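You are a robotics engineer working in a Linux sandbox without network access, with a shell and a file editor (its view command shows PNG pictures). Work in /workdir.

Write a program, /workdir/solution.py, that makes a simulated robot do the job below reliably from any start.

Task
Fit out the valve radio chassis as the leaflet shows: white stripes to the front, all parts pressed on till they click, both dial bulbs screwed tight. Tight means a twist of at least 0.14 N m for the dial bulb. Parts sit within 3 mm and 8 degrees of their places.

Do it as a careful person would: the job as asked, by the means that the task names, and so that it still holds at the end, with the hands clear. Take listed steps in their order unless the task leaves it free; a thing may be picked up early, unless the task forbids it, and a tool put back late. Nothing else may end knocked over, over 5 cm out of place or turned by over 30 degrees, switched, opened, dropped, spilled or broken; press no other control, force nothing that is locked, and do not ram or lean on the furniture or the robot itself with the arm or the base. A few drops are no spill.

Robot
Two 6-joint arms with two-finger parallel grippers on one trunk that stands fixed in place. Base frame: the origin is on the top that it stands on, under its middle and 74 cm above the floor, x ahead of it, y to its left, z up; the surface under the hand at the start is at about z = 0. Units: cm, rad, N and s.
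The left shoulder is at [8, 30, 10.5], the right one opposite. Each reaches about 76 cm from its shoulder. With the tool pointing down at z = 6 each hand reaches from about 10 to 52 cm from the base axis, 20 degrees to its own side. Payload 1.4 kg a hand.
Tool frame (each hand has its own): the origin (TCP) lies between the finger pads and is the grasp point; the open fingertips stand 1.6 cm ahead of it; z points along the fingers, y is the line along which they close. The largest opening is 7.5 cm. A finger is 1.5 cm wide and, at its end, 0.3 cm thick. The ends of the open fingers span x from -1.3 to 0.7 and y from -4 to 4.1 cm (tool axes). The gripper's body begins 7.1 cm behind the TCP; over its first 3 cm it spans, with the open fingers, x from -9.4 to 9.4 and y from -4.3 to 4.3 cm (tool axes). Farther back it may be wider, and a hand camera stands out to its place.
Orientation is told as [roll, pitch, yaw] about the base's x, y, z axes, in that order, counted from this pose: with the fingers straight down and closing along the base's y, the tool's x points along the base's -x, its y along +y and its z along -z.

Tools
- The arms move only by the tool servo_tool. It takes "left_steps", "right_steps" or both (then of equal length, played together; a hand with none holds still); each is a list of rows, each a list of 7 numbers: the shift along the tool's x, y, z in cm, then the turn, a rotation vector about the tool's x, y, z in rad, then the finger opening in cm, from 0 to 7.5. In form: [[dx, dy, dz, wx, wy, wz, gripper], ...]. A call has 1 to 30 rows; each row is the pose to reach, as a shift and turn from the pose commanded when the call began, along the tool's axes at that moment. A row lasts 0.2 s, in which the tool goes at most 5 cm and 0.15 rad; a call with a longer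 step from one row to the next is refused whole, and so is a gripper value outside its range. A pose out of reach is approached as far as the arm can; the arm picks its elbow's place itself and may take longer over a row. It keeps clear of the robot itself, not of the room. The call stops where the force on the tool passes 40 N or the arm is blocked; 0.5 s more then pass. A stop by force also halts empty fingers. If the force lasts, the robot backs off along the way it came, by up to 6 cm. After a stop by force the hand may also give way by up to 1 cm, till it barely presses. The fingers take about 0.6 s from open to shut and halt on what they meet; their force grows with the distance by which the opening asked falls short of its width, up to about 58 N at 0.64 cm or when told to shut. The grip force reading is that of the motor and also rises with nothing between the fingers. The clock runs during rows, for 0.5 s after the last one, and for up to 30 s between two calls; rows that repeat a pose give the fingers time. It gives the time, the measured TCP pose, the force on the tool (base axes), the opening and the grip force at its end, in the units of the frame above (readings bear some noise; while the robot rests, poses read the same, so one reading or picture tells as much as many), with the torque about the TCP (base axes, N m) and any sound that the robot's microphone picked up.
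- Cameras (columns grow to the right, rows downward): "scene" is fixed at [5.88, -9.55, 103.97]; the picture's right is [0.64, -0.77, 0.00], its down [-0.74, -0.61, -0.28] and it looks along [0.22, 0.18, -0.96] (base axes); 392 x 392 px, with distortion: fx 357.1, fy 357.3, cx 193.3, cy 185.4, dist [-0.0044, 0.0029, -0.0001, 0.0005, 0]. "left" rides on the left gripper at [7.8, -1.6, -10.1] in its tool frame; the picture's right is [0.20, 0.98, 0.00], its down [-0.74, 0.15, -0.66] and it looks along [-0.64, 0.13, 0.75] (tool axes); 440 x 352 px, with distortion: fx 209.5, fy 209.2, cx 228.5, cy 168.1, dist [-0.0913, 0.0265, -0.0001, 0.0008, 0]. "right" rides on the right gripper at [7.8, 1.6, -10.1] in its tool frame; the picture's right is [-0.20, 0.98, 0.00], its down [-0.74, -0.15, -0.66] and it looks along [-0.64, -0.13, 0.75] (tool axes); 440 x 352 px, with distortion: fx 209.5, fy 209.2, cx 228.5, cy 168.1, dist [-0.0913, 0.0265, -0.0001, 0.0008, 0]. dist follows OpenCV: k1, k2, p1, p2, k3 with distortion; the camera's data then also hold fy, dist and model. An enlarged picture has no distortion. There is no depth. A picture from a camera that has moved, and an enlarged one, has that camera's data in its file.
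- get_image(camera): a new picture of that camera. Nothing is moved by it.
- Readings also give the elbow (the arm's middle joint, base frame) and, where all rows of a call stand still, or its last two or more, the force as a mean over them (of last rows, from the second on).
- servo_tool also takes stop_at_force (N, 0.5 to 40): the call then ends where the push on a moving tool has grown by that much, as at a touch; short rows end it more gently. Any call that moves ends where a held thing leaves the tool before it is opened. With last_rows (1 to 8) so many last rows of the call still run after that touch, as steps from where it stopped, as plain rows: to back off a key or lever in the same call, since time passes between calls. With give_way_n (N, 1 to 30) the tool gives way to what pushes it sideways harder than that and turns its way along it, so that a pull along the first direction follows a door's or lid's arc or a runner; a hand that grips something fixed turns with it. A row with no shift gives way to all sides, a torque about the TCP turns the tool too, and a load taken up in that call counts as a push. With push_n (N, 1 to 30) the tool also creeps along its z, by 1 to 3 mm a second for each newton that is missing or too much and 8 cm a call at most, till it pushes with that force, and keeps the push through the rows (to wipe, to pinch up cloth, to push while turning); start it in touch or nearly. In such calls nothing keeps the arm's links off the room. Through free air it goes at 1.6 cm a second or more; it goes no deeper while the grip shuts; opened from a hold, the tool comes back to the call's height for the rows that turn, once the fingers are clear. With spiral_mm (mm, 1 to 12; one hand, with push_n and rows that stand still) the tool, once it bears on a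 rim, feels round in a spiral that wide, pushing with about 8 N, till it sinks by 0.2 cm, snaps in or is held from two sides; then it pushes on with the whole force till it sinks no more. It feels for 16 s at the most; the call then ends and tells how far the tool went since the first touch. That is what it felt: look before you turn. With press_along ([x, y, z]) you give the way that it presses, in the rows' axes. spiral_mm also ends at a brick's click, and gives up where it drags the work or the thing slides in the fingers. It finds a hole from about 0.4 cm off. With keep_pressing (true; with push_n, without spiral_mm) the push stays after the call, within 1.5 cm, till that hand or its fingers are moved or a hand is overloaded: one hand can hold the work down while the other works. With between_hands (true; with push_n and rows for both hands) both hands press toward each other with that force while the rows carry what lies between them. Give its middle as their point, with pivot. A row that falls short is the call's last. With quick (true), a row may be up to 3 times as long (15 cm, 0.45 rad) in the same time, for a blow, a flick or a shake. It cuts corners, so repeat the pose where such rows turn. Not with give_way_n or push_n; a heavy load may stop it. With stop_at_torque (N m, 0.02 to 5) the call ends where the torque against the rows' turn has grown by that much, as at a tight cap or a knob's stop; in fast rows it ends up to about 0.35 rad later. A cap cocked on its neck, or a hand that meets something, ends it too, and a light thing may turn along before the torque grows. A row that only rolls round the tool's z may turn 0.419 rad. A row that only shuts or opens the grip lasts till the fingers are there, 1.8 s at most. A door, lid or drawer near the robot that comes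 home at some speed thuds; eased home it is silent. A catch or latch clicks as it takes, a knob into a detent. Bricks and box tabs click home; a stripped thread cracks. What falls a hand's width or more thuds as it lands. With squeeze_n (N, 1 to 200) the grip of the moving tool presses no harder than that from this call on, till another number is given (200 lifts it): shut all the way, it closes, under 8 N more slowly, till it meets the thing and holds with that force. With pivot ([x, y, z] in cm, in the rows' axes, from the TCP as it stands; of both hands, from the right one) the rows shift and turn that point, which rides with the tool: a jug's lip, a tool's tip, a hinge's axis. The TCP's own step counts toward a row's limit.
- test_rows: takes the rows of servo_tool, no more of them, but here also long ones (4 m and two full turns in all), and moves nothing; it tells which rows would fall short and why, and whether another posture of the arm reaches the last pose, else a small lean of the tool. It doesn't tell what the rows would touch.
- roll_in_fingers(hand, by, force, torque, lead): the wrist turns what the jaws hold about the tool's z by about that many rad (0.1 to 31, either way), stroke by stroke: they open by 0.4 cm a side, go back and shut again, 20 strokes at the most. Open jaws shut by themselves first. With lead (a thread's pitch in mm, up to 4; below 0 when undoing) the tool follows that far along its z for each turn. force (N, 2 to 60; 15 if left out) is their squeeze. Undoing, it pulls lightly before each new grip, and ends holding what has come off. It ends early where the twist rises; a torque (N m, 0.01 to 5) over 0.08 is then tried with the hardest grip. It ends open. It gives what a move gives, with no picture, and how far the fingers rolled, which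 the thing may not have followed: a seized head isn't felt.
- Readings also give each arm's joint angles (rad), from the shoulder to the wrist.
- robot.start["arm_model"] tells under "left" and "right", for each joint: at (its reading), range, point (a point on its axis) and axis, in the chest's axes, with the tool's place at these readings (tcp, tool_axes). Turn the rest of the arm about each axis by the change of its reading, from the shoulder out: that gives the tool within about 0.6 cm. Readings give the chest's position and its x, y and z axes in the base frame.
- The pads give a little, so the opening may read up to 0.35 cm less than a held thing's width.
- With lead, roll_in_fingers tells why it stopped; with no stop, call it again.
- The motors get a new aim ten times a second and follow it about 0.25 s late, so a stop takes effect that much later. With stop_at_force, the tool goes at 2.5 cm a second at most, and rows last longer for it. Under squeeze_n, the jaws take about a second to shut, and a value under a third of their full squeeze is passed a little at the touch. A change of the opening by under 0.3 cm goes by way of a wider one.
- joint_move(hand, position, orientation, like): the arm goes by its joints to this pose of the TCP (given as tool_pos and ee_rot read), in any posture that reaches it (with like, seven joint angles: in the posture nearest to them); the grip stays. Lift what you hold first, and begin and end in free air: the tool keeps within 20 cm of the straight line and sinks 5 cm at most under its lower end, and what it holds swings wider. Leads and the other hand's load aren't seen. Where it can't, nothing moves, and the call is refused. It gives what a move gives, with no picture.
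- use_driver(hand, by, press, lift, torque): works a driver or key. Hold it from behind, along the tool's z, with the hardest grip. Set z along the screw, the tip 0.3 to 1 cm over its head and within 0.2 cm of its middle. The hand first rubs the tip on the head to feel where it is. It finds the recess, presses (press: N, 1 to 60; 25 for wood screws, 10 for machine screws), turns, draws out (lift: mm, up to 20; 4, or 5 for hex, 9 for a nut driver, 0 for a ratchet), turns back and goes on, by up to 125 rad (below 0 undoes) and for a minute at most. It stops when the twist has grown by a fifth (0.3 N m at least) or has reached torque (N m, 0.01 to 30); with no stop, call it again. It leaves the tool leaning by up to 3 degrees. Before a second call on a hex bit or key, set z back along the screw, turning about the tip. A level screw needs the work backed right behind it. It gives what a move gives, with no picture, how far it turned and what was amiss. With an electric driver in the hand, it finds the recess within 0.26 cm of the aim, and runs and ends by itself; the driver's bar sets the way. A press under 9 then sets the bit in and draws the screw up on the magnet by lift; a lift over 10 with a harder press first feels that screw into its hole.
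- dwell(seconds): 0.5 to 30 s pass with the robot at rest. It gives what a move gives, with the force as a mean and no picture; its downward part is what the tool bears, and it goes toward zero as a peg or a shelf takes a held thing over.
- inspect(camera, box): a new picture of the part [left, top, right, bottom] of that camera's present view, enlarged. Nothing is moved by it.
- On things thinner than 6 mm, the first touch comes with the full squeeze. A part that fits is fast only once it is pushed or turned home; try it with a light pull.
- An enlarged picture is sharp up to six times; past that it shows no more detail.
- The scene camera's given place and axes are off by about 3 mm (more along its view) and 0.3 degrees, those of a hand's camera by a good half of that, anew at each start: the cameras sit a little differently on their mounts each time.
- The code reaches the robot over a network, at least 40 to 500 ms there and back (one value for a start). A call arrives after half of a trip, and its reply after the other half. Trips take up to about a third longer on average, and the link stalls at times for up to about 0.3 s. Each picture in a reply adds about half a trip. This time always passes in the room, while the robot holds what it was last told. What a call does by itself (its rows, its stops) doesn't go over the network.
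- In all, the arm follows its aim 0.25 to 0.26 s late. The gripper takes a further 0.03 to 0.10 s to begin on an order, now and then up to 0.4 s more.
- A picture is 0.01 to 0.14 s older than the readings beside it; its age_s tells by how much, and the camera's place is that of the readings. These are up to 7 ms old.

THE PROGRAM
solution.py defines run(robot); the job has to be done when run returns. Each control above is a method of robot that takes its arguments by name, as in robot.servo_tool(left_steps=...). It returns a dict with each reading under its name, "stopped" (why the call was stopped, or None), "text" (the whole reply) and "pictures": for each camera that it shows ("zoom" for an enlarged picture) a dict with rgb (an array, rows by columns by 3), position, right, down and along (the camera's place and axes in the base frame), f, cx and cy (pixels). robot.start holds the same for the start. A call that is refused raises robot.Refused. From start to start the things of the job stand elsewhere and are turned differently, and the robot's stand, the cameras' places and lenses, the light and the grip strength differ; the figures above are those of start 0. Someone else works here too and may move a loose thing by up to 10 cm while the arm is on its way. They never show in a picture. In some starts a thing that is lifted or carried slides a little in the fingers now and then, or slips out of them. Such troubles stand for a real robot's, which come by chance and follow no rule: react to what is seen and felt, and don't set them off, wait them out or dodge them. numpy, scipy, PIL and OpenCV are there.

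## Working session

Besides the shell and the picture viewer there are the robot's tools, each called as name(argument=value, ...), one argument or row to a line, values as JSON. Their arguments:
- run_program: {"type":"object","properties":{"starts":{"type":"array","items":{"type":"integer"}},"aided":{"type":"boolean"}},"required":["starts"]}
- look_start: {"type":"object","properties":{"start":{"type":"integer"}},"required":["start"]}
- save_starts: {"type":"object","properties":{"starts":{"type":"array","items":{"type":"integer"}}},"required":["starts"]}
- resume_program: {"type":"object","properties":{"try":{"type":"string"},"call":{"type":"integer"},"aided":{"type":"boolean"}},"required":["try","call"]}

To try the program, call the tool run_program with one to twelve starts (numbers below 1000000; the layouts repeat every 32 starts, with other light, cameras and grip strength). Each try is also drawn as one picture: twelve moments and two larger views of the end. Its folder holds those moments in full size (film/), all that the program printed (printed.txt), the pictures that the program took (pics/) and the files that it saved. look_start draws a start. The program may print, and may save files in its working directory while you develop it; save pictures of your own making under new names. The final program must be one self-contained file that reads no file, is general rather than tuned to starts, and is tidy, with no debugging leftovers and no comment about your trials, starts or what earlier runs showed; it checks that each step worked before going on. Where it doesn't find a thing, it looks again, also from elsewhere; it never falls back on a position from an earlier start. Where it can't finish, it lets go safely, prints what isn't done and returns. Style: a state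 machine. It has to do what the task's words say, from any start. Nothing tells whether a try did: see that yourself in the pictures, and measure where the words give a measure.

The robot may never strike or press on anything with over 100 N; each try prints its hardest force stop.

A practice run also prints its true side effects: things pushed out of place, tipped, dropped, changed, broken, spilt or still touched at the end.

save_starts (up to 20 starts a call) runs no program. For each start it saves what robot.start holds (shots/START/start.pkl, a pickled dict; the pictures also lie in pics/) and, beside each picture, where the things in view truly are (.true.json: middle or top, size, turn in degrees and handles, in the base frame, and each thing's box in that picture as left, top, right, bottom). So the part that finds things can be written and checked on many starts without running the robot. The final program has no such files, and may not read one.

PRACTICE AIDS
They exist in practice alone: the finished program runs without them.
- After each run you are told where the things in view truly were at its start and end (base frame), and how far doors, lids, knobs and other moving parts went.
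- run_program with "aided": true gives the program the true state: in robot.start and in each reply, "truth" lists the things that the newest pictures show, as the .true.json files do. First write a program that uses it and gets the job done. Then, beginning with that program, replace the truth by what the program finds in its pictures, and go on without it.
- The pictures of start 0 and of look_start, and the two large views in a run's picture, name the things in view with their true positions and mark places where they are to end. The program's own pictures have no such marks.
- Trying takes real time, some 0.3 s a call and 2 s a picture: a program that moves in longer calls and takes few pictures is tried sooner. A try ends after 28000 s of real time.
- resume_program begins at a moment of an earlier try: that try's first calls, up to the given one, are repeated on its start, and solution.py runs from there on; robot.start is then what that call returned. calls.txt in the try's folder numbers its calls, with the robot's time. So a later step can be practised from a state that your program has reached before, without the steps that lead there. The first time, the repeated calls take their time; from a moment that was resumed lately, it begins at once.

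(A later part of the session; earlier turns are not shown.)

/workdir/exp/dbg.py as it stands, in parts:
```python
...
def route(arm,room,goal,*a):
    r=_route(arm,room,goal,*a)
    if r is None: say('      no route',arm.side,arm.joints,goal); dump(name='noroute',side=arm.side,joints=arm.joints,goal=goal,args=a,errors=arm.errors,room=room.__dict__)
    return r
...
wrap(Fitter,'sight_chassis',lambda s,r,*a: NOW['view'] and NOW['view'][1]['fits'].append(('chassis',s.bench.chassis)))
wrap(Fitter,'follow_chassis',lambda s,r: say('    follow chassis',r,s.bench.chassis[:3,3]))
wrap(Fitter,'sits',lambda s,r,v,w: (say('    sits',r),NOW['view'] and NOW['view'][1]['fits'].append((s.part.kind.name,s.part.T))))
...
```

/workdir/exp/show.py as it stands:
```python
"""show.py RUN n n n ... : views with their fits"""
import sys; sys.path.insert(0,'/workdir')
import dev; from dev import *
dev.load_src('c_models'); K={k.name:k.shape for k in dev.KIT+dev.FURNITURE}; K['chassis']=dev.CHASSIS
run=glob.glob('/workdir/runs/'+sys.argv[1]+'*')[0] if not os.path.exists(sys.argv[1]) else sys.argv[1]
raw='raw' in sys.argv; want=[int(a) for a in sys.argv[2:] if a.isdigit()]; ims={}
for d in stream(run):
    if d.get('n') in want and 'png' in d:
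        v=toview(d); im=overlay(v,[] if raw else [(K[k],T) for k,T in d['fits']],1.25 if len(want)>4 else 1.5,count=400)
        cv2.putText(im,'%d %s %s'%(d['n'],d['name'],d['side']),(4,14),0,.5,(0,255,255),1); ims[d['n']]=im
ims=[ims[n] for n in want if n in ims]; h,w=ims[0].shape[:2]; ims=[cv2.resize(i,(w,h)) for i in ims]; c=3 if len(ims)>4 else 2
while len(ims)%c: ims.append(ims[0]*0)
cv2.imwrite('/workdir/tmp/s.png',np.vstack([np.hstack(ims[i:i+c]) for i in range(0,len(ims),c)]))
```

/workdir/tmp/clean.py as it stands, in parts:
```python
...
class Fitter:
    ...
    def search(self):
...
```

run_program(
  starts=[0,1,2,3,4,5,6,7,8,9,10,12],
  aided=true,
)

```text
start 0: the program ran to its end; ended at 863 s after 473 calls; force stops 0; side effects: none; picture: runs/021_start0/film.png
truly, at the start (base frame, cm): valve radio chassis middle [30.0, 12.0, 4.4], turned -90.0 degrees; red valve middle [23.1, 33.4, 5.8], turned -113.0 degrees; gold valve middle [29.3, 40.6, 5.8], turned -103.0 degrees; clear glass valve middle [29.5, 33.6, 6.2], turned -58.0 degrees; black valve middle [35.7, 40.9, 6.0], turned -118.0 degrees; green coil middle [13.4, -0.5, 3.1], turned 108.0 degrees; yellow coil middle [63.5, -18.5, 3.1], turned -135.0 degrees; purple coil middle [45.8, 9.6, 3.1], turned -21.0 degrees; screening can middle [42.1, 41.1, 5.6], turned -88.0 degrees; screening can middle [16.8, 33.1, 5.6], turned -88.0 degrees; blue capacitor middle [50.8, 26.0, 1.5], turned 169.0 degrees; blue capacitor middle [44.0, 22.4, 1.5], turned 146.0 degrees; dial bulb middle [28.4, -10.0, 2.7], turned -90.0 degrees; dial bulb middle [28.4, -17.0, 2.7], turned -90.0 degrees; brown fluted knob middle [24.3, -12.2, 3.0], turned -74.0 degrees; brown fluted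 knob middle [20.5, -18.8, 3.0], turned 106.0 degrees
truly, at the end (base frame, cm): valve radio chassis middle [30.0, 12.0, 4.4], turned -90.0 degrees; red valve middle [30.4, 20.4, 9.7], turned -91.0 degrees; red valve middle [30.4, 9.2, 9.7], turned -89.0 degrees; gold valve middle [30.4, -2.0, 9.7], turned -91.0 degrees; clear glass valve middle [37.3, 25.5, 10.1], turned -90.0 degrees; black valve middle [37.2, 6.4, 9.9], turned -90.0 degrees; screening can middle [30.4, 26.0, 7.8], turned -106.0 degrees; screening can middle [30.4, 14.8, 7.8], turned -119.0 degrees; screening can middle [30.4, 3.6, 7.8], turned -127.0 degrees; blue capacitor middle [50.8, 26.0, 1.5], turned 169.0 degrees; blue capacitor middle [44.0, 22.4, 1.5], turned 146.0 degrees; dial bulb middle [28.4, -10.0, 2.7], turned -90.0 degrees; dial bulb middle [28.4, -17.0, 2.7], turned -90.0 degrees; brown fluted knob middle [24.3, -12.2, 3.0], turned -74.0 degrees; brown fluted knob middle [20.5, -18.8, 3.0], turned 106.0 degrees; black fluted knob middle [41.2, -17.0, 3.0], turned -90.0 degrees

start 1: the program ran to its end; ended at 543 s after 309 calls; force stops 0; side effects: none; picture: runs/021_start1/film.png
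truly, at the start (base frame, cm): valve radio chassis middle [30.4, 21.9, 4.4], turned -94.0 degrees; red valve middle [28.4, 51.0, 5.8], turned -70.0 degrees; red valve middle [28.4, 44.0, 5.8], turned -115.0 degrees; gold valve middle [34.8, 51.0, 5.8], turned -105.0 degrees; clear glass valve middle [34.8, 44.0, 6.2], turned -60.0 degrees; black valve middle [41.2, 51.0, 6.0], turned -120.0 degrees; green coil middle [48.5, -5.7, 3.1], turned -102.0 degrees; yellow coil middle [46.8, 12.0, 3.1], turned 55.0 degrees; purple coil middle [47.7, 19.7, 3.1], turned 148.0 degrees; screening can middle [47.6, 51.0, 5.6], turned -90.0 degrees; screening can middle [22.0, 51.0, 5.6], turned -90.0 degrees; screening can middle [22.0, 44.0, 5.6], turned -90.0 degrees; blue capacitor middle [5.1, 47.0, 1.5], turned -72.0 degrees; blue capacitor middle [55.0, 50.1, 1.5], turned 169.0 degrees; brown fluted knob middle [26.7, -2.2, 3.0], turned -174.0 degrees; brown fluted knob middle [14.9, -1.9, 3.0], turned 166.0 degrees
truly, at the end (base frame, cm): valve radio chassis middle [30.4, 21.9, 4.4], turned -94.0 degrees; red valve middle [28.4, 51.0, 5.8], turned -70.0 degrees; red valve middle [28.4, 44.0, 5.8], turned -115.0 degrees; gold valve middle [34.8, 51.0, 5.8], turned -105.0 degrees; clear glass valve middle [34.8, 44.0, 6.2], turned -60.0 degrees; black valve middle [41.2, 51.0, 6.0], turned -120.0 degrees; green coil middle [48.5, -5.7, 3.1], turned -102.0 degrees; yellow coil middle [46.8, 12.0, 3.1], turned 55.0 degrees; purple coil middle [47.7, 19.7, 3.1], turned 148.0 degrees; screening can middle [47.6, 51.0, 5.6], turned -90.0 degrees; screening can middle [22.0, 51.0, 5.6], turned -90.0 degrees; screening can middle [22.0, 44.0, 5.6], turned -90.0 degrees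; blue capacitor middle [55.0, 50.1, 1.5], turned 169.0 degrees; brown fluted knob middle [23.4, 27.3, 5.8], turned -118.0 degrees; brown fluted knob middle [22.8, 17.5, 5.8], turned -155.0 degrees; black fluted knob middle [23.1, 22.4, 5.8], turned 130.0 degrees
set_down: the orange block can't be brought over its place
set_down: the orange block can't be brought over its place
set_down: the orange block can't be brought over its place
set_down: the orange block can't be brought over its place
set_down: the orange block can't be brought over its place
insert: the orange block can't be brought over its place
insert: the place for the orange block doesn't show
set_down: the orange block can't be brought over its place
set_down: the orange block can't be brought over its place
set_down: the orange block can't be brought over its place
Not done: the orange block at (-7.3, 14.0) on the chassis.
Not done: the cream block at (-7.3, -14.0) on the chassis.
Not done: the capacitor at (7.2, 1.0) on the chassis.
Not done: the capacitor at (7.2, 7.2) on the chassis.

start 2: the program ran to its end; ended at 934 s after 549 calls; force stops 0; side effects: none; picture: runs/021_start2/film.png
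truly, at the start (base frame, cm): valve radio chassis middle [30.0, 42.0, 4.4], turned -90.0 degrees; red valve middle [28.5, 71.5, 5.8], turned -69.0 degrees; red valve middle [28.6, 64.5, 5.8], turned -114.0 degrees; gold valve middle [34.9, 71.6, 5.8], turned -104.0 degrees; clear glass valve middle [35.0, 64.6, 6.2], turned -59.0 degrees; black valve middle [41.3, 71.7, 6.0], turned -119.0 degrees; green coil middle [46.2, 35.5, 3.1], turned 14.0 degrees; yellow coil middle [44.5, 27.1, 3.1], turned -66.0 degrees; purple coil middle [41.2, 20.0, 3.6], turned -80.0 degrees; screening can middle [47.7, 71.8, 5.6], turned -89.0 degrees; screening can middle [22.1, 71.4, 5.6], turned -89.0 degrees; screening can middle [22.2, 64.4, 5.6], turned -89.0 degrees; blue capacitor middle [7.7, 62.6, 1.5], turned -36.0 degrees; blue capacitor middle [46.5, 56.7, 1.5], turned 100.0 degrees; dial bulb middle [28.4, 20.0, 2.7], turned -90.0 degrees; dial bulb middle [28.4, 13.0, 2.7], turned -90.0 degrees
truly, at the end (base frame, cm): valve radio chassis middle [30.0, 42.0, 4.4], turned -90.0 degrees; red valve middle [30.4, 50.4, 9.7], turned -89.0 degrees; red valve middle [30.4, 39.2, 9.7], turned -88.0 degrees; gold valve middle [30.4, 28.0, 9.7], turned -88.0 degrees; clear glass valve middle [37.3, 55.5, 10.2], turned -89.0 degrees; black valve middle [37.2, 36.4, 9.9], turned -88.0 degrees; screening can middle [30.4, 56.0, 7.8], turned -103.0 degrees; screening can middle [30.4, 44.8, 7.8], turned 179.0 degrees; screening can middle [30.4, 33.6, 7.8], turned 164.0 degrees; blue capacitor middle [7.7, 62.6, 1.5], turned -36.0 degrees; blue capacitor middle [46.5, 56.7, 1.5], turned 100.0 degrees; black fluted knob middle [45.5, 12.6, 3.0], turned 73.0 degrees; fuse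 plug middle [55.5, 14.5, 0.8], turned 113.0 degrees; voltage plug middle [16.2, 23.9, 0.8], turned -56.0 degrees; valve block middle [35.1, 68.1, 1.0], turned -89.0 degrees

start 3: the program ran to its end; ended at 560 s after 282 calls; force stops 0; side effects: none; picture: runs/021_start3/film.png
truly, at the start (base frame, cm): valve radio chassis middle [28.5, 12.2, 4.4], turned -92.0 degrees; red valve middle [28.4, 41.0, 5.8], turned -70.0 degrees; red valve middle [28.4, 34.0, 5.8], turned -115.0 degrees; gold valve middle [34.8, 41.0, 5.8], turned -105.0 degrees; clear glass valve middle [34.8, 34.0, 6.2], turned -60.0 degrees; black valve middle [41.2, 41.0, 6.0], turned -120.0 degrees; green coil middle [47.6, -10.0, 3.6], turned -65.0 degrees; yellow coil middle [13.5, -2.8, 3.1], turned 95.0 degrees; purple coil middle [57.7, -16.5, 3.1], turned -90.0 degrees; screening can middle [47.6, 41.0, 5.6], turned -90.0 degrees; screening can middle [22.0, 41.0, 5.6], turned -90.0 degrees; screening can middle [45.0, 33.2, 5.6], turned -11.0 degrees; blue capacitor middle [46.1, 10.8, 1.5], turned 155.0 degrees; blue capacitor middle [57.5, 40.5, 1.5], turned -175.0 degrees; dial bulb middle [28.4, -10.0, 2.7], turned -90.0 degrees; dial bulb middle [28.4, -17.0, 2.7], turned -90.0 degrees
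truly, at the end (base frame, cm): valve radio chassis middle [28.5, 12.2, 4.4], turned -92.0 degrees; red valve middle [28.4, 41.0, 5.8], turned -70.0 degrees; red valve middle [28.4, 34.0, 5.8], turned -115.0 degrees; gold valve middle [34.8, 41.0, 5.8], turned -105.0 degrees; clear glass valve middle [41.2, 29.4, 2.7], turned -137.0 degrees; black valve middle [41.2, 41.0, 6.0], turned -120.0 degrees; green coil middle [47.6, -10.0, 3.6], turned -65.0 degrees; yellow coil middle [13.5, -2.8, 3.1], turned 95.0 degrees; purple coil middle [57.7, -16.5, 3.1], turned -90.0 degrees; screening can middle [47.6, 41.0, 5.6], turned -90.0 degrees; screening can middle [22.0, 41.0, 5.6], turned -90.0 degrees; screening can middle [45.1, 33.3, 5.6], turned -11.0 degrees; blue capacitor middle [46.1, 10.8, 1.5], turned 155.0 degrees; blue capacitor middle [57.5, 40.5, 1.5], turned -175.0 degrees; dial bulb middle [28.4, -10.0, 2.7], turned -90.0 degrees; dial bulb middle [28.4, -17.0, 2.7], turned -90.0 degrees
set_down: the orange block can't be brought over its place
set_down: the orange block can't be brought over its place
carry: no way to carry the orange block
carry: no way to carry the orange block
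carry: no way to carry the orange block
set_down: the orange block can't be brought over its place
carry: the arm fell short
recover: the arm fell short
recover: the arm fell short
recover: the arm fell short
Not done: the orange block at (-7.3, 14.0) on the chassis.
Not done: the cream block at (-7.3, -14.0) on the chassis.
Not done: the capacitor at (7.2, 1.0) on the chassis.
Not done: the capacitor at (7.2, 7.2) on the chassis.

start 4: the program ran to its end; ended at 726 s after 308 calls; force stops 0; side effects: vc coil yellow is still touched; picture: runs/021_start4/film.png
truly, at the start (base frame, cm): valve radio chassis middle [25.0, 7.0, 4.4], turned -90.0 degrees; red valve middle [23.4, 36.0, 5.8], turned -70.0 degrees; red valve middle [23.4, 29.0, 5.8], turned -115.0 degrees; gold valve middle [29.8, 36.0, 5.8], turned -105.0 degrees; clear glass valve middle [29.8, 29.0, 6.2], turned -56.0 degrees; black valve middle [36.2, 36.0, 6.0], turned -120.0 degrees; green coil middle [40.7, 8.1, 3.1], turned -164.0 degrees; yellow coil middle [50.3, -20.0, 3.1], turned -67.0 degrees; purple coil middle [42.9, -2.0, 3.1], turned 20.0 degrees; screening can middle [42.6, 36.0, 5.6], turned -90.0 degrees; screening can middle [17.0, 36.0, 5.6], turned -90.0 degrees; screening can middle [17.0, 29.0, 5.6], turned -90.0 degrees; blue capacitor middle [0.7, 13.4, 1.5], turned 146.0 degrees; blue capacitor middle [51.9, 35.6, 1.5], turned -105.0 degrees; dial bulb middle [23.2, -15.4, 2.7], turned -92.0 degrees; dial bulb middle [22.9, -22.4, 2.7], turned -92.0 degrees
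truly, at the end (base frame, cm): valve radio chassis middle [25.0, 7.0, 4.4], turned -90.0 degrees; red valve middle [23.4, 36.0, 5.8], turned -70.0 degrees; red valve middle [23.4, 29.0, 5.8], turned -115.0 degrees; gold valve middle [29.8, 36.0, 5.8], turned -105.0 degrees; clear glass valve middle [29.8, 29.0, 6.2], turned -56.0 degrees; black valve middle [36.2, 36.0, 6.0], turned -120.0 degrees; green coil middle [40.7, 8.1, 3.1], turned -164.0 degrees; yellow coil middle [21.7, -53.3, 37.0], turned -18.0 degrees; purple coil middle [25.4, -1.4, 7.5], turned -90.0 degrees; screening can middle [42.6, 36.0, 5.6], turned -90.0 degrees; screening can middle [17.0, 36.0, 5.6], turned -90.0 degrees; screening can middle [17.0, 29.0, 5.6], turned -90.0 degrees; blue capacitor middle [0.7, 13.4, 1.5], turned 146.0 degrees; blue capacitor middle [51.9, 35.6, 1.5], turned -105.0 degrees; dial bulb middle [23.2, -15.4, 2.7], turned -92.0 degrees; dial bulb middle [22.9, -22.4, 2.7], turned -92.0 degrees
set_down: the yellow coil can't be brought over its place
set_down: the yellow coil can't be brought over its place
set_down: the yellow coil can't be brought over its place
set_down: the yellow coil can't be brought over its place
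set_down: the yellow coil can't be brought over its place
grip: the yellow coil doesn't come up
grip: the yellow coil doesn't come up
grip: the yellow coil doesn't come up
grip: the yellow coil doesn't come up
grip: the yellow coil doesn't come up
Not done: the yellow coil at (0.4, 2.8) on the chassis.
Not done: the green coil at (0.4, 14.0) on the chassis.
Not done: the black valve at (7.2, -5.6) on the chassis.
Not done: the clear valve at (7.2, 13.5) on the chassis.
Not done: the screening can at (0.4, -8.4) on the chassis.
Not done: the screening can at (0.4, 2.8) on the chassis.
Not done: the screening can at (0.4, 14.0) on the chassis.
Not done: the gold valve at (0.4, -14.0) on the chassis.
Not done: the red valve at (0.4, -2.8) on the chassis.
Not done: the red valve at (0.4, 8.4) on the chassis.

start 5: the program ran to its end; ended at 897 s after 408 calls; force stops 0; side effects: none; picture: runs/021_start5/film.png
truly, at the start (base frame, cm): valve radio chassis middle [30.0, 12.0, 4.4], turned -90.0 degrees; red valve middle [27.0, 40.7, 5.8], turned -71.0 degrees; red valve middle [26.9, 33.7, 5.8], turned -116.0 degrees; gold valve middle [33.4, 40.7, 5.8], turned -106.0 degrees; clear glass valve middle [33.3, 33.7, 6.2], turned -61.0 degrees; black valve middle [39.8, 40.6, 6.0], turned -121.0 degrees; green coil middle [45.1, -3.3, 3.1], turned 108.0 degrees; yellow coil middle [61.1, -17.1, 3.1], turned 55.0 degrees; purple coil middle [47.4, 5.5, 3.1], turned 80.0 degrees; screening can middle [46.2, 40.5, 5.6], turned -91.0 degrees; screening can middle [20.6, 40.8, 5.6], turned -91.0 degrees; screening can middle [20.5, 33.8, 5.6], turned -91.0 degrees; blue capacitor middle [55.0, 37.6, 1.5], turned -141.0 degrees; blue capacitor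 middle [46.8, 13.8, 1.5], turned -123.0 degrees; dial bulb middle [26.4, -11.6, 2.7], turned -85.0 degrees; dial bulb middle [27.0, -18.6, 2.7], turned -85.0 degrees
truly, at the end (base frame, cm): valve radio chassis middle [30.0, 12.0, 4.4], turned -90.0 degrees; red valve middle [27.0, 40.7, 5.8], turned -71.0 degrees; red valve middle [26.9, 33.7, 5.8], turned -116.0 degrees; gold valve middle [33.4, 40.7, 5.8], turned -106.0 degrees; clear glass valve middle [33.3, 33.7, 6.2], turned -61.0 degrees; black valve middle [39.8, 40.6, 6.0], turned -121.0 degrees; green coil middle [45.1, -3.3, 3.1], turned 108.0 degrees; yellow coil middle [61.1, -17.1, 3.1], turned 55.0 degrees; purple coil middle [47.4, 5.5, 3.1], turned 80.0 degrees; screening can middle [46.2, 40.5, 5.6], turned -91.0 degrees; screening can middle [20.6, 40.8, 5.6], turned -91.0 degrees; screening can middle [20.5, 33.8, 5.6], turned -91.0 degrees; blue capacitor middle [55.0, 37.6, 1.5], turned -141.0 degrees; blue capacitor middle [46.8, 13.8, 1.5], turned -123.0 degrees; dial bulb middle [26.4, -11.6, 2.7], turned -85.0 degrees; dial bulb middle [27.0, -18.6, 2.7], turned -85.0 degrees
set_down: stopped in row 1 (right hand): the held thing left the tool; the commanded pose is now the measured one
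set_down: the orange block can't be brought over its place
set_down: the orange block can't be brought over its place
set_down: the orange block can't be brought over its place
set_down: the orange block can't be brought over its place
set_down: the orange block can't be brought over its place
set_down: the orange block can't be brought over its place
set_down: the orange block can't be brought over its place
set_down: the orange block can't be brought over its place
set_down: the orange block can't be brought over its place
Not done: the orange block at (-7.3, 14.0) on the chassis.
Not done: the cream block at (-7.3, -14.0) on the chassis.
Not done: the capacitor at (7.2, 1.0) on the chassis.
Not done: the capacitor at (7.2, 7.2) on the chassis.

start 6: the program ran to its end; ended at 460 s after 258 calls; force stops 0; side effects: none; picture: runs/021_start6/film.png
truly, at the start (base frame, cm): valve radio chassis middle [25.0, 32.0, 4.4], turned -90.0 degrees; red valve middle [22.6, 62.1, 5.8], turned -70.0 degrees; red valve middle [22.7, 55.1, 5.8], turned -115.0 degrees; gold valve middle [29.0, 62.1, 5.8], turned -105.0 degrees; clear glass valve middle [29.1, 55.1, 6.2], turned -60.0 degrees; black valve middle [35.4, 62.2, 6.0], turned -120.0 degrees; green coil middle [39.7, 30.0, 3.1], turned -44.0 degrees; yellow coil middle [42.2, 22.3, 3.1], turned 58.0 degrees; purple coil middle [1.9, 17.2, 3.1], turned 148.0 degrees; screening can middle [41.8, 62.2, 5.6], turned -90.0 degrees; screening can middle [16.2, 62.0, 5.6], turned -90.0 degrees; screening can middle [16.3, 55.0, 5.6], turned -90.0 degrees; blue capacitor middle [40.9, 38.2, 1.5], turned 43.0 degrees; blue capacitor middle [42.2, 47.3, 1.5], turned 2.0 degrees; brown fluted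 knob middle [18.2, 8.3, 3.0], turned -134.0 degrees; brown fluted knob middle [29.4, 1.9, 3.0], turned 10.0 degrees
truly, at the end (base frame, cm): valve radio chassis middle [25.0, 32.0, 4.4], turned -90.0 degrees; red valve middle [22.7, 55.1, 5.8], turned -115.0 degrees; gold valve middle [29.0, 62.1, 5.8], turned -105.0 degrees; clear glass valve middle [29.1, 55.1, 6.2], turned -60.0 degrees; black valve middle [35.4, 62.2, 6.0], turned -120.0 degrees; green coil middle [39.7, 30.0, 3.1], turned -44.0 degrees; yellow coil middle [42.2, 22.3, 3.1], turned 58.0 degrees; screening can middle [41.8, 62.2, 5.6], turned -90.0 degrees; blue capacitor middle [40.9, 38.2, 1.5], turned 43.0 degrees; blue capacitor middle [42.2, 47.3, 1.5], turned 2.0 degrees; brown fluted knob middle [17.7, 36.9, 5.8], turned -29.0 degrees; brown fluted knob middle [17.7, 27.1, 5.8], turned 71.0 degrees; black fluted knob middle [17.7, 32.0, 5.8], turned -55.0 degrees; fuse plug middle [-2.4, -9.1, 0.8], turned 73.0 degrees; voltage plug middle [45.0, 16.3, 0.8], turned -27.0 degrees; new loudspeaker middle [23.0, -47.2, 1.9], turned -90.0 degrees
set_down: the orange block can't be brought over its place
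set_down: the orange block can't be brought over its place
carry: no way to carry the orange block
carry: no way to carry the orange block
carry: no way to carry the orange block
approach: no way to take hold of the orange block
approach: no way to take hold of the orange block
approach: no way to take hold of the orange block
approach: no way to take hold of the orange block
approach: no way to take hold of the orange block
Not done: the orange block at (-7.3, 14.0) on the chassis.
Not done: the cream block at (-7.3, -14.0) on the chassis.
Not done: the capacitor at (7.2, 1.0) on the chassis.
Not done: the capacitor at (7.2, 7.2) on the chassis.

start 7: the program ran to its end; ended at 1070 s after 558 calls; force stops 0; side effects: none; picture: runs/021_start7/film.png
truly, at the start (base frame, cm): valve radio chassis middle [30.0, 12.0, 4.4], turned -90.0 degrees; red valve middle [23.2, 34.3, 5.8], turned -115.0 degrees; gold valve middle [29.6, 41.3, 5.8], turned -105.0 degrees; clear glass valve middle [29.6, 34.3, 6.2], turned -60.0 degrees; black valve middle [36.0, 41.2, 6.0], turned -120.0 degrees; green coil middle [51.4, -5.3, 1.5], turned 4.0 degrees; yellow coil middle [47.8, -22.0, 3.1], turned -132.0 degrees; purple coil middle [55.1, -17.4, 3.1], turned -169.0 degrees; screening can middle [42.4, 41.2, 5.6], turned -90.0 degrees; screening can middle [16.8, 34.4, 5.6], turned -90.0 degrees; blue capacitor middle [48.7, 10.1, 1.5], turned -113.0 degrees; blue capacitor middle [47.0, 16.9, 1.5], turned 159.0 degrees; dial bulb middle [28.4, -10.0, 2.7], turned -90.0 degrees; dial bulb middle [28.4, -17.0, 2.7], turned -90.0 degrees; brown fluted knob middle [20.6, -8.5, 3.0], turned -114.0 degrees; brown fluted knob middle [22.2, -15.6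, 3.0], turned -39.0 degrees
truly, at the end (base frame, cm): valve radio chassis middle [30.0, 12.0, 4.4], turned -90.0 degrees; red valve middle [30.4, 20.4, 9.7], turned -89.0 degrees; red valve middle [30.4, 9.2, 9.7], turned -88.0 degrees; gold valve middle [30.4, -2.0, 9.7], turned -91.0 degrees; clear glass valve middle [37.1, 25.4, 10.1], turned -90.0 degrees; black valve middle [37.2, 6.4, 9.9], turned -90.0 degrees; green coil middle [51.4, -5.3, 1.5], turned 4.0 degrees; screening can middle [30.4, 14.8, 7.8], turned -134.0 degrees; screening can middle [16.8, 41.4, 5.6], turned -90.0 degrees; screening can middle [30.4, 3.6, 7.8], turned 16.0 degrees; blue capacitor middle [48.7, 10.1, 1.5], turned -113.0 degrees; blue capacitor middle [47.0, 16.9, 1.5], turned 159.0 degrees; dial bulb middle [28.4, -10.0, 2.7], turned -90.0 degrees; dial bulb middle [28.4, -17.0, 2.7], turned -90.0 degrees; brown fluted knob middle [20.6, -8.5, 3.0], turned -114.0 degrees; brown fluted knob middle [22.2, -15.6, 3.0], turned -39.0 degrees
grip: the arm fell short
Not done: the green coil at (0.4, 14.0) on the chassis.
Not done: the screening can at (0.4, 14.0) on the chassis.

start 8: the program ran to its end; ended at 920 s after 519 calls; force stops 0; side effects: none; picture: runs/021_start8/film.png
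truly, at the start (base frame, cm): valve radio chassis middle [28.8, 16.6, 4.4], turned -87.0 degrees; red valve middle [25.7, 46.5, 5.8], turned -73.0 degrees; red valve middle [25.4, 39.5, 5.8], turned -118.0 degrees; gold valve middle [32.1, 46.2, 5.8], turned -108.0 degrees; clear glass valve middle [31.8, 39.2, 6.2], turned -63.0 degrees; black valve middle [38.5, 45.9, 6.0], turned -123.0 degrees; green coil middle [55.7, -8.9, 3.1], turned -21.0 degrees; yellow coil middle [47.4, 9.9, 3.1], turned -35.0 degrees; purple coil middle [46.9, 3.9, 3.1], turned -139.0 degrees; screening can middle [44.9, 45.5, 5.6], turned -93.0 degrees; screening can middle [19.4, 46.8, 5.6], turned -93.0 degrees; screening can middle [19.0, 39.8, 5.6], turned -93.0 degrees; blue capacitor middle [47.4, 19.1, 1.5], turned 172.0 degrees; blue capacitor middle [55.7, 44.4, 1.5], turned -36.0 degrees; dial bulb middle [28.4, -5.0, 2.7], turned -90.0 degrees; dial bulb middle [28.4, -12.0, 2.7], turned -90.0 degrees
truly, at the end (base frame, cm): valve radio chassis middle [28.8, 16.6, 4.4], turned -87.0 degrees; red valve middle [28.6, 25.0, 9.7], turned -85.0 degrees; red valve middle [29.3, 13.9, 9.7], turned -85.0 degrees; gold valve middle [30.0, 2.7, 9.7], turned -87.0 degrees; clear glass valve middle [35.2, 30.5, 10.1], turned -87.0 degrees; black valve middle [36.3, 11.4, 9.9], turned -87.0 degrees; screening can middle [28.4, 30.6, 7.8], turned -117.0 degrees; screening can middle [29.0, 19.4, 7.8], turned -132.0 degrees; screening can middle [29.7, 8.2, 7.8], turned 108.0 degrees; blue capacitor middle [47.4, 19.1, 1.5], turned 172.0 degrees; blue capacitor middle [55.7, 44.4, 1.5], turned -36.0 degrees; dial bulb middle [28.4, -5.0, 2.7], turned -90.0 degrees; dial bulb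 middle [28.4, -12.0, 2.7], turned -90.0 degrees; brown fluted knob middle [35.7, -10.3, 3.0], turned 45.0 degrees; brown fluted knob middle [24.0, -10.0, 3.0], turned 123.0 degrees; black fluted knob middle [44.4, -5.9, 3.0], turned 124.0 degrees
grip: the arm fell short

start 9: the program ran to its end; ended at 768 s after 287 calls; force stops 0; side effects: none; picture: runs/021_start9/film.png
truly, at the start (base frame, cm): valve radio chassis middle [30.0, 12.0, 4.4], turned -90.0 degrees; red valve middle [25.0, 42.0, 5.8], turned -70.0 degrees; red valve middle [24.9, 35.0, 5.8], turned -115.0 degrees; gold valve middle [31.4, 41.9, 5.8], turned -105.0 degrees; clear glass valve middle [31.3, 34.9, 6.2], turned -60.0 degrees; black valve middle [37.8, 41.9, 6.0], turned -120.0 degrees; green coil middle [48.7, 9.8, 3.1], turned -148.0 degrees; yellow coil middle [48.4, -1.1, 3.1], turned -173.0 degrees; purple coil middle [59.7, -15.3, 3.1], turned -86.0 degrees; screening can middle [44.2, 41.9, 5.6], turned -90.0 degrees; screening can middle [18.6, 42.0, 5.6], turned -90.0 degrees; screening can middle [18.5, 35.0, 5.6], turned -90.0 degrees; blue capacitor middle [5.1, 14.9, 1.5], turned 112.0 degrees; blue capacitor middle [48.0, 20.1, 1.5], turned 120.0 degrees; dial bulb middle [28.4, -10.0, 2.7], turned -90.0 degrees; dial bulb middle [28.4, -17.0, 2.7], turned -90.0 degrees
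truly, at the end (base frame, cm): valve radio chassis middle [30.0, 12.0, 4.4], turned -90.0 degrees; red valve middle [25.0, 42.0, 5.8], turned -70.0 degrees; red valve middle [24.9, 35.0, 5.8], turned -115.0 degrees; gold valve middle [31.4, 41.9, 5.8], turned -105.0 degrees; clear glass valve middle [31.3, 34.9, 6.2], turned -60.0 degrees; black valve middle [37.8, 41.9, 6.0], turned -120.0 degrees; green coil middle [48.7, 9.8, 3.1], turned -148.0 degrees; yellow coil middle [48.4, -1.1, 3.1], turned -173.0 degrees; purple coil middle [59.7, -15.3, 3.1], turned -86.0 degrees; screening can middle [44.2, 41.9, 5.6], turned -90.0 degrees; screening can middle [18.6, 42.0, 5.6], turned -90.0 degrees; screening can middle [18.5, 35.0, 5.6], turned -90.0 degrees; blue capacitor middle [5.1, 14.9, 1.5], turned 112.0 degrees; blue capacitor middle [48.0, 20.1, 1.5], turned 120.0 degrees; dial bulb middle [28.4, -10.0, 2.7], turned -90.0 degrees; dial bulb middle [28.4, -17.0, 2.7], turned -90.0 degrees
approach: no way to take hold of the brown knob
approach: no way to take hold of the brown knob
approach: no way to take hold of the brown knob
approach: no way to take hold of the brown knob
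approach: no way to take hold of the brown knob
approach: no way to take hold of the brown knob
approach: no way to take hold of the brown knob
set_down: the orange block can't be brought over its place
carry: no way to carry the orange block
carry: no way to carry the orange block
Not done: the brown knob at (-7.3, 4.9) on the chassis.
Not done: the brown knob at (-7.3, -4.9) on the chassis.
Not done: the orange block at (-7.3, 14.0) on the chassis.
Not done: the cream block at (-7.3, -14.0) on the chassis.
Not done: the capacitor at (7.2, 1.0) on the chassis.
Not done: the capacitor at (7.2, 7.2) on the chassis.

start 10: the program ran to its end; ended at 580 s after 274 calls; force stops 0; side effects: none; picture: runs/021_start10/film.png
truly, at the start (base frame, cm): valve radio chassis middle [30.9, 32.4, 4.4], turned -92.0 degrees; red valve middle [28.6, 61.4, 5.8], turned -69.0 degrees; red valve middle [28.8, 54.4, 5.8], turned -114.0 degrees; gold valve middle [35.0, 61.5, 5.8], turned -104.0 degrees; clear glass valve middle [35.2, 54.5, 6.2], turned -59.0 degrees; black valve middle [41.4, 61.7, 6.0], turned -119.0 degrees; green coil middle [58.7, 5.7, 3.1], turned -54.0 degrees; yellow coil middle [47.7, 33.5, 3.1], turned 83.0 degrees; purple coil middle [13.0, 14.1, 3.1], turned -136.0 degrees; screening can middle [47.8, 61.8, 5.6], turned -89.0 degrees; screening can middle [22.2, 61.2, 5.6], turned -89.0 degrees; screening can middle [22.4, 54.3, 5.6], turned -89.0 degrees; blue capacitor middle [9.9, 50.2, 1.5], turned 66.0 degrees; blue capacitor middle [47.8, 45.0, 1.5], turned -160.0 degrees; dial bulb middle [28.4, 10.0, 2.7], turned -90.0 degrees; brown fluted knob middle [35.9, 7.3, 3.0], turned -56.0 degrees
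truly, at the end (base frame, cm): valve radio chassis middle [30.9, 32.4, 4.4], turned -92.0 degrees; red valve middle [28.6, 61.4, 5.8], turned -69.0 degrees; red valve middle [28.8, 54.4, 5.8], turned -114.0 degrees; gold valve middle [35.0, 61.5, 5.8], turned -104.0 degrees; clear glass valve middle [35.2, 54.5, 6.2], turned -59.0 degrees; black valve middle [41.4, 61.7, 6.0], turned -119.0 degrees; green coil middle [58.7, 5.7, 3.1], turned -54.0 degrees; yellow coil middle [47.7, 33.5, 3.1], turned 83.0 degrees; screening can middle [47.8, 61.8, 5.6], turned -89.0 degrees; screening can middle [22.2, 61.2, 5.6], turned -89.0 degrees; screening can middle [22.4, 54.3, 5.6], turned -89.0 degrees; blue capacitor middle [9.9, 50.2, 1.5], turned 66.0 degrees; blue capacitor middle [47.8, 45.0, 1.5], turned -160.0 degrees; dial bulb middle [28.4, 10.0, 2.7], turned -90.0 degrees; dial bulb middle [28.4, 3.0, 2.7], turned -90.0 degrees; brown fluted knob middle [23.8, 37.6, 5.8], turned 110.0 degrees
set_down: the orange block can't be brought over its place
set_down: the orange block can't be brought over its place
set_down: the orange block can't be brought over its place
set_down: the orange block can't be brought over its place
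set_down: the orange block can't be brought over its place
set_down: the orange block can't be brought over its place
set_down: the orange block can't be brought over its place
set_down: the orange block can't be brought over its place
set_down: the orange block can't be brought over its place
set_down: the orange block can't be brought over its place
Not done: the orange block at (-7.3, 14.0) on the chassis.
Not done: the cream block at (-7.3, -14.0) on the chassis.
Not done: the capacitor at (7.2, 1.0) on the chassis.
Not done: the capacitor at (7.2, 7.2) on the chassis.

start 12: the program ran to its end; ended at 995 s after 535 calls; force stops 0; side effects: none; picture: runs/021_start12/film.png
truly, at the start (base frame, cm): valve radio chassis middle [30.0, 17.0, 4.4], turned -90.0 degrees; red valve middle [28.4, 46.0, 5.8], turned -70.0 degrees; red valve middle [28.4, 39.0, 5.8], turned -115.0 degrees; gold valve middle [34.8, 46.0, 5.8], turned -105.0 degrees; clear glass valve middle [34.8, 39.0, 6.2], turned -60.0 degrees; black valve middle [41.2, 46.0, 6.0], turned -120.0 degrees; green coil middle [57.7, -11.1, 3.1], turned 41.0 degrees; yellow coil middle [44.4, 20.4, 3.1], turned -101.0 degrees; purple coil middle [48.8, 12.4, 3.1], turned 104.0 degrees; screening can middle [47.6, 46.0, 5.6], turned -90.0 degrees; screening can middle [21.2, 46.4, 5.6], turned -11.0 degrees; screening can middle [22.0, 39.0, 5.6], turned -90.0 degrees; blue capacitor middle [43.9, 33.1, 1.9], turned 44.0 degrees; blue capacitor middle [47.1, 26.3, 1.5], turned 99.0 degrees; dial bulb middle [28.4, -5.0, 2.7], turned -90.0 degrees; dial bulb middle [28.4, -12.0, 2.7], turned -90.0 degrees
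truly, at the end (base frame, cm): valve radio chassis middle [30.0, 17.0, 4.4], turned -90.0 degrees; red valve middle [30.4, 25.4, 9.7], turned -90.0 degrees; red valve middle [30.4, 14.2, 9.7], turned -88.0 degrees; gold valve middle [30.3, 3.0, 9.7], turned -91.0 degrees; clear glass valve middle [37.3, 30.5, 10.2], turned -90.0 degrees; black valve middle [37.2, 11.4, 9.9], turned -90.0 degrees; screening can middle [30.4, 31.0, 7.8], turned -105.0 degrees; screening can middle [30.4, 19.8, 7.8], turned -41.0 degrees; screening can middle [30.4, 8.6, 7.8], turned -122.0 degrees; blue capacitor middle [43.9, 33.1, 1.9], turned 45.0 degrees; blue capacitor middle [47.1, 26.3, 1.5], turned 99.0 degrees; dial bulb middle [28.4, -5.0, 2.7], turned -90.0 degrees; dial bulb middle [28.4, -12.0, 2.7], turned -90.0 degrees; brown fluted knob middle [43.5, -4.8, 3.0], turned -71.0 degrees; brown fluted knob middle [22.8, -10.4, 3.0], turned 155.0 degrees; black fluted knob middle [40.0, -10.4, 3.0], turned 17.0 degrees
```

```bash
cd /workdir && cat > exp/sum.py <<'EOF'
"""sum.py RUN [starts]: one line per task"""
import sys,glob,re
runs=sorted(glob.glob('/workdir/runs/%s_start*'%sys.argv[1]),key=lambda r:int(r.split('start')[-1]))
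want=[a for a in sys.argv[2:] if a.isdigit()]; allt='all' in sys.argv
AB=dict(INSPECT='i',PLAN='',APPROACH='a',GRIP='g',CARRY='',SET_DOWN='d',INSERT='n',PRESS='p',RELEASE='',SCREW='w',CHECK='',RECOVER='R',SEARCH='S',PUT_BY='B',CHOOSE=' ',FINISH='F')
for r in runs:
    n=r.split('start')[-1]
    if want and n not in want: continue
    out=[];cur=None;t=0
    for l in open(r+'/out.txt'):
        m=re.match(r'([A-Z_]+) (.*?) ?t(\d+) call (\d+) view (\d+) cpu (\d+)',l)
        if m:
            st,name,t=m.group(1),m.group(2),int(m.group(3)); cpu=m.group(6)
            if st not in('CHOOSE','FINISH') and name and (cur is None or cur['name']!=name or cur['done']): cur=dict(name=name,t=t,s='',done=0,call=m.group(4)); out.append(cur)
            if cur and not cur['done']: cur['s']+=AB.get(st,''); cur['e']=t
        elif cur is None: 
            if 'missing' in l and '[]' not in l: print('  ',l.strip())
        elif l.startswith('    DONE'): cur['done']=1
        elif '##' in l: cur['s']+='{%s}'%re.sub(r"Mishap|[()\"']|the |stopped in row \d+ \w+ hand: |; .*|"+cur['name'],'',l.strip()[3:])[:34]
        elif l.startswith('    stir'): cur['s']+='~'
        elif 'FAILED' in l: cur['s']+='X'
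        elif 'no route' in l: cur['s']+='r'
        elif 'allowed False' in l: cur['s']+='!'
        elif 'thing' in l and 'False' in l: cur['s']+='?'
        elif 'follow chassis' in l: cur['s']+='C'
        elif l.startswith('    missing') and '[]' not in l: cur['s']+='M'
    plain=lambda c:c['done'] and re.fullmatch(r'iagn~?p|iagn~ w',c['s'].strip())
    print('%s: t%d cpu%s done %d/%d'%(n,t,cpu,sum(c['done'] for c in out),len(out)),' '.join('%s%s'%(c['e']-c['t'],'~'*c['s'].count('~')) for c in out if plain(c)))
    for c in out:
        if not plain(c): print('    %s %s @%d %ds: %s'%('ok ' if c['done'] else 'BAD',c['name'],c['t'],c['e']-c['t'],re.sub(r'r{4,}','r+',c['s'].strip())[:260]))
EOF
python exp/sum.py 021
```

```text
0: t859 cpu92 done 11/19 60 62~ 48 45 44 49 51 48 56~ 52 46
    BAD purple coil @285 0s: 
    BAD yellow coil @355 0s: 
    BAD green coil @411 0s: 
    BAD black valve @463 0s: 
    BAD clear valve @515 0s: 
    BAD screening can @682 0s: 
    BAD gold valve @746 0s: 
    BAD red valve @859 0s: F
1: t529 cpu79 done 3/6 54 38 42
    BAD brown knob @240 0s: 
    BAD black knob @288 0s: 
    BAD orange block @288 241s: ia!? ia!? iagd{ cant be brought over its place}Rd{ cant be brought over its place}Rd{ cant be brought over its place}Rd{ cant be brought over its place}Rd{ cant be brought over its place}RB ia!? iagn~{ cant be brought over its place}Rn?{place for  doesnt show}
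2: t932 cpu101 done 11/19 46 47 69~ 60 58 57 59 74~ 46 46
    BAD purple coil @219 0s: 
    BAD yellow coil @274 0s: 
    ok  green coil @274 123s: ia? iS iagd iagnp
    BAD green coil @404 0s: 
    BAD black valve @481 0s: 
    BAD clear valve @549 0s: 
    BAD screening can @742 0s: 
    BAD gold valve @824 0s: 
    BAD red valve @932 0s: F
   missing ['clear valve']
3: t511 cpu97 done 3/6 39 44 40
    BAD brown knob @345 0s: 
    BAD black knob @392 0s: 
    BAD orange block @392 119s: iagd{ cant be brought over its place}Rd{ cant be brought over its place}Rr{no way to carry }Rr{no way to carry }Rr{no way to carry }RB iagd{ cant be brought over its place}R{arm fell short}R{arm fell short}R{arm fell short}R{arm fell short}FB
4: t719 cpu113 done 1/3 58
    BAD purple coil @292 0s: 
    BAD yellow coil @292 427s: ia? iS iagd{ cant be brought over its place}Rd{ cant be brought over its place}Rd{ cant be brought over its place}Rd{ cant be brought over its place}Rd{ cant be brought over its place}RB ia!!g{ doesnt come up}R iS iag{ doesnt come up}R iag{ doesnt come up}R i?
   missing ['gold valve']
5: t881 cpu164 done 3/6 33 40
    ok  brown knob @315 72s: iia? iagnp
    BAD brown knob @394 0s: 
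    BAD black knob @440 0s: 
    BAD orange block @440 441s: ia!!!!!gd{stopped in row 1 right hand: held }RSM ia!gd{ cant be brought over its place}Rd{ cant be brought over its place}Rd{ cant be brought over its place}Rd{ cant be brought over its place}Rd{ cant be brought over its place}RB ia? iSM ia!gd{ cant be brought
6: t450 cpu87 done 3/6 70 35 39
    BAD brown knob @246 0s: 
    BAD black knob @292 0s: 
    BAD orange block @292 158s: ia!? iagr!!d{ cant be brought over its place}Rd{ cant be brought over its place}Rr{no way to carry }Rr{no way to carry }Rr{no way to carry }RB ia!!!!!!!!!!{no way to take hold of }R ia!!!!!!!!{no way to take hold of }R ia!!!!!!!!{no way to take hold of }R ia!!
7: t1067 cpu154 done 9/17 70 51~ 52 42 51 42 46 54
    BAD purple coil @222 0s: 
    BAD yellow coil @281 0s: 
    BAD green coil @281 375s: iSM Sr iSM Sr iSM S
    BAD black valve @715 0s: 
    BAD clear valve @765 0s: 
    ok  screening can @765 76s: iag{arm fell short}R iagnp
    BAD screening can @904 0s: 
    BAD gold valve @953 0s: 
    BAD red valve @1067 0s: F
8: t917 cpu97 done 11/19 47 57 54 46 56 48 50 44
    BAD purple coil @235 0s: 
    BAD yellow coil @299 0s: 
    ok  green coil @299 105s: iagd iagnp
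    BAD green coil @412 0s: 
    BAD black valve @474 0s: 
    BAD clear valve @528 0s: 
    ok  screening can @528 70s: iag{arm fell short}R iagnp
    BAD screening can @721 0s: 
    ok  gold valve @721 79s: iagn~~p
    BAD gold valve @808 0s: 
    BAD red valve @917 0s: F
   missing ['dial bulb']
9: t744 cpu182 done 1/4 47
    BAD brown knob @256 378s: ia? i?a? iS ia!? ia? ia? i?a{no way to take hold of }R i?a? i?a{no way to take hold of }R i?a{no way to take hold of }R iS ia? ia{no way to take hold of }R i?a{no way to take hold of }R i?a{no way to take hold of }R iS ia? i?a{no way to take hold of }R
    BAD black knob @688 0s: 
    BAD orange block @688 56s: iagrd{ cant be brought over its place}Rr+{no way to carry }Rr{no way to carry }FB
10: t562 cpu70 done 3/6 47 34 48
    BAD brown knob @288 0s: 
    BAD black knob @344 0s: 
    BAD orange block @344 218s: iagd{ cant be brought over its place}Rd{ cant be brought over its place}Rd{ cant be brought over its place}Rd{ cant be brought over its place}Rd{ cant be brought over its place}RB iagd{ cant be brought over its place}Rd{ cant be brought over its place}Rd{ cant
12: t991 cpu106 done 11/19 47 47 53 58 56 54~ 51 42
    ok  purple coil @176 66s: iragnp
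    BAD purple coil @249 0s: 
    BAD yellow coil @303 0s: 
    ok  green coil @303 110s: iagd iagnp
    BAD green coil @420 0s: 
    BAD black valve @476 0s: 
    ok  clear valve @476 149s: i?S iagnp
    BAD clear valve @633 0s: 
    BAD screening can @820 0s: 
    BAD gold valve @882 0s: 
    BAD red valve @991 0s: F
```

```bash
cd /workdir && sed -i "s/if st not in('CHOOSE','FINISH') and name/if st not in('CHOOSE','FINISH','CHECK') and name/" exp/sum.py && cat > lg <<'EOF'
#!/usr/bin/env python3
"""lg RUN START t0 t1 [exclude-regex]"""
import sys,re
run,n,t0,t1=sys.argv[1],sys.argv[2],int(sys.argv[3]),int(sys.argv[4]); ex=sys.argv[5] if len(sys.argv)>5 else 'learn|twist|found|sight_chassis|chassis not|sight_load'
t=0
for l in open(f'/workdir/runs/{run}_start{n}/out.txt'):
    m=re.match(r'([A-Z_]+) (.*?) ?t(\d+) call (\d+) view (\d+) cpu (\d+)',l)
    if m: t=int(m.group(3)); l='%s t%s c%s v%s'%(m.group(1),m.group(3),m.group(4),m.group(5))+(' '+m.group(2) if m.group(1)=='INSPECT' else '')
    if t0<=t<=t1 and not re.search(ex,l) and not l.startswith(('CHOOSE','PLAN')): print(re.sub(r' +',' ',re.sub(r'\[ ','[',l.rstrip())).replace('search ','')[:190])
EOF
chmod +x lg; ./lg 021 4 292 420; echo; ./lg 021 2 274 345; echo; ./lg 021 7 281 330
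```

```text
CHECK t292 c96 v29
INSPECT t292 c96 v29 yellow coil
 best 0.55 n232 s0.3 view 31
 stripe 0.3665191429188092 view 31
 sight_thing 0.67 n238 s0.1 view 31
 thing yellow coil True [50.06 -20.17 1.79] [23.92 1.21]
 plan yellow coil cost 0.81 direct 212 525
APPROACH t295 c99 v31
 ! 299.9 ['heard: thud']
 sight_thing 0.04 n243 s2.6 view 32
 thing yellow coil False [50.06 -20.17 1.79] [23.92 1.21]
 pick right 53 of 1104 z [-0.01 0.17 -0.99]
INSPECT t300 c101 v32 yellow coil
 best 0.00 n248 s0.1 view 34
 best 0.00 n248 s0.1 view 34
 best 0.11 n272 s0.3 view 34
 best 0.01 n258 s0.2 view 34
 best 0.01 n235 s0.1 view 36
 best 0.01 n235 s0.1 view 36
 best 0.09 n274 s0.3 view 36
 best 0.02 n270 s0.3 view 36
SEARCH t312 c107 v36
 missing []
INSPECT t329 c112 v38 yellow coil
 best 0.44 n289 s0.7 view 40
 best 0.25 n277 s0.3 view 40
 sight_thing 0.43 n289 s0.7 view 40
 thing yellow coil True [48.78 -25.89 1.59] [113.8 91.31]
 plan yellow coil cost 8.50 stops 988 526
APPROACH t333 c115 v40
 sight_thing 0.36 n246 s1.0 view 41
 thing yellow coil True [48.88 -25.87 1.67] [103.51 91.96]
 pick right 948 of 1104 z [0.04 0.37 -0.93]
GRIP t342 c117 v41
 down [0. 0.02 0.07 -0.01 0.16 -0.15] [-0.6 0.6 1.3]
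 grip (0.0,) 2.93
 lifted F [0.3 -0.8 -1.3]
CARRY t357 c126 v41
 goal False None [54.84 -25.75 1.55] [-155.55 90. ] q [0.07 0.61 1.33 0.85 -0.07 -0.18]
SET_DOWN t361 c127 v41
 load [-0.06 -0.02 0.1 -0.04 0.4 0.04]
 ## Mishap("the yellow coil can't be brought over its place")
RECOVER t368 c133 v42
CARRY t371 c135 v42
 allowed True 0.9 [1.92 -0.44 2.56 0.63 0.03 0.09]
 goal False None [-1.35 -8.66 1.55] [-71. 90.] q [1.92 -0.49 2.46 0.77 0.03 0.1 ]
SET_DOWN t380 c137 v42
 load [-0.06 -0.03 0.04 0.01 -0.11 0.15]
 ## Mishap("the yellow coil can't be brought over its place")
RECOVER t387 c143 v43
CARRY t391 c145 v43
 goal False None [48.88 -25.87 1.67] [103.51 91.96] q [-0.02 0.62 1.33 1.17 -0.39 -1.45]
SET_DOWN t400 c147 v43
 load [0. 0. 0. 0. 0. 0.]
 ## Mishap("the yellow coil can't be brought over its place")
RECOVER t409 c153 v44
CARRY t412 c155 v44
 goal False None [48.88 -25.87 1.67] [103.51 91.96] q [-0.07 0.65 1.34 1.18 -0.52 -1.5 ]
SET_DOWN t414 c156 v44
 load [0.01 -0. 0. 0.03 0.05 -0.01]
 ## Mishap("the yellow coil can't be brought over its place")

CHECK t274 c123 v31
INSPECT t274 c123 v31 green coil
 best 0.50 n247 s0.8 view 33
 stripe 1.832595714594046 view 33
 sight_thing 0.62 n251 s0.1 view 33
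 thing green coil True [45.7 35.33 1.64] [104.38 0.64]
 plan green coil cost 0.28 direct 197 256
APPROACH t276 c126 v33
 sight_thing 0.00 n253 s0.0 view 34
 thing green coil False [45.7 35.33 1.64] [104.38 0.64]
 pick left 20 of 1104 z [0.01 0. -1. ]
INSPECT t280 c128 v34 green coil
 best 0.05 n243 s0.2 view 36
 best 0.06 n239 s0.5 view 36
 best 0.11 n279 s0.8 view 36
 best 0.03 n255 s0.2 view 36
 best 0.04 n219 s0.6 view 38
 best 0.04 n215 s0.6 view 38
 best 0.04 n240 s0.4 view 38
 best 0.04 n236 s0.3 view 38
SEARCH t292 c134 v38
 missing []
INSPECT t299 c136 v39 green coil
 best 0.39 n278 s0.6 view 41
 best 0.20 n292 s0.1 view 41
 sight_thing 0.40 n278 s0.2 view 41
 thing green coil True [46.15 30.16 1.4 ] [-87.06 88.36]
 plan green coil cost 5.60 stops 1802 256
APPROACH t302 c139 v41
 sight_thing 0.37 n239 s1.0 view 42
 thing green coil True [46.07 30.14 1.51] [-83.19 88.95]
 pick left 900 of 1104 z [-0.01 0.56 -0.83]
GRIP t311 c141 v42
 down [-0.01 -0.02 -0.02 0.12 -0.08 -0.03] [-0.2 -0.8 0.9]
 grip (0.0,) 2.96
 lifted F [0.9 0.4 -1.8]
CARRY t324 c150 v42
 goal False None [12.1 71.14 1.5 ] [0. 0.] q [1.82 0.76 1.35 1.29 0.88 -1.2 ]
SET_DOWN t330 c151 v42
 load [-0.07 0.02 -0.08 -0.05 -0.6 -0.1 ]
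 align [0.5] off [-0.02 0.05 0.51 0.05 -0.18 0. ] F [1.4 -1.2 -0.7] w 2.97
 lower [-0.3 0.06] off [0.12 -0.02 0.17 0.25 -0.67 0.25] F [-0.7 0.3 1.2] w 2.97
RELEASE t339 c158 v43
 grip (3.86,) 3.88
 grip (7.5,) 7.46
INSPECT t345 c162 v43 green coil
 best 0.49 n236 s0.9 view 45
 stripe 2.4085543677521746 view 45
 sight_thing 0.60 n241 s0.1 view 45
 thing green coil True [12.41 71.14 1.6 ] [140.9 0.88]

CHECK t281 c123 v29
INSPECT t281 c123 v29 green coil
 best 0.33 n238 s0.3 view 31
 best 0.16 n244 s0.3 view 31
 best 0.33 n245 s0.5 view 31
 best 0.18 n253 s0.4 view 31
 best 0.08 n227 s0.3 view 31
 best 0.30 n259 s0.1 view 33
 best 0.18 n293 s0.3 view 33
 best 0.32 n268 s0.5 view 33
 best 0.18 n293 s0.4 view 33
 best 0.12 n250 s0.3 view 33
SEARCH t291 c129 v33
 missing ['green coil']
```

```bash
cd /workdir && ls runs/021_start4 runs/021_start4/film; sed -n 99,102p runs/021_start4/calls.txt | cut -c1-200; python exp/show.py 021_start4 30 31 32 33 && cp tmp/s.png tmp/s1.png; python exp/show.py 021_start7 30 31 32 33
```

```text
runs/021_start4:
calls.txt
film
film.png
log.pk
out.txt
pics
printed.txt
solution.py

runs/021_start4/film:
00_0s.png
01_21s.png
02_51s.png
03_93s.png
04_123s.png
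05_159s.png
06_227s.png
07_285s.png
08_361s.png
09_470s.png
10_592s.png
11_726s.png
99 296.0 s inspect
100 299.9 s servo_tool
101 300.2 s inspect
102 306.2 s servo_tool
```

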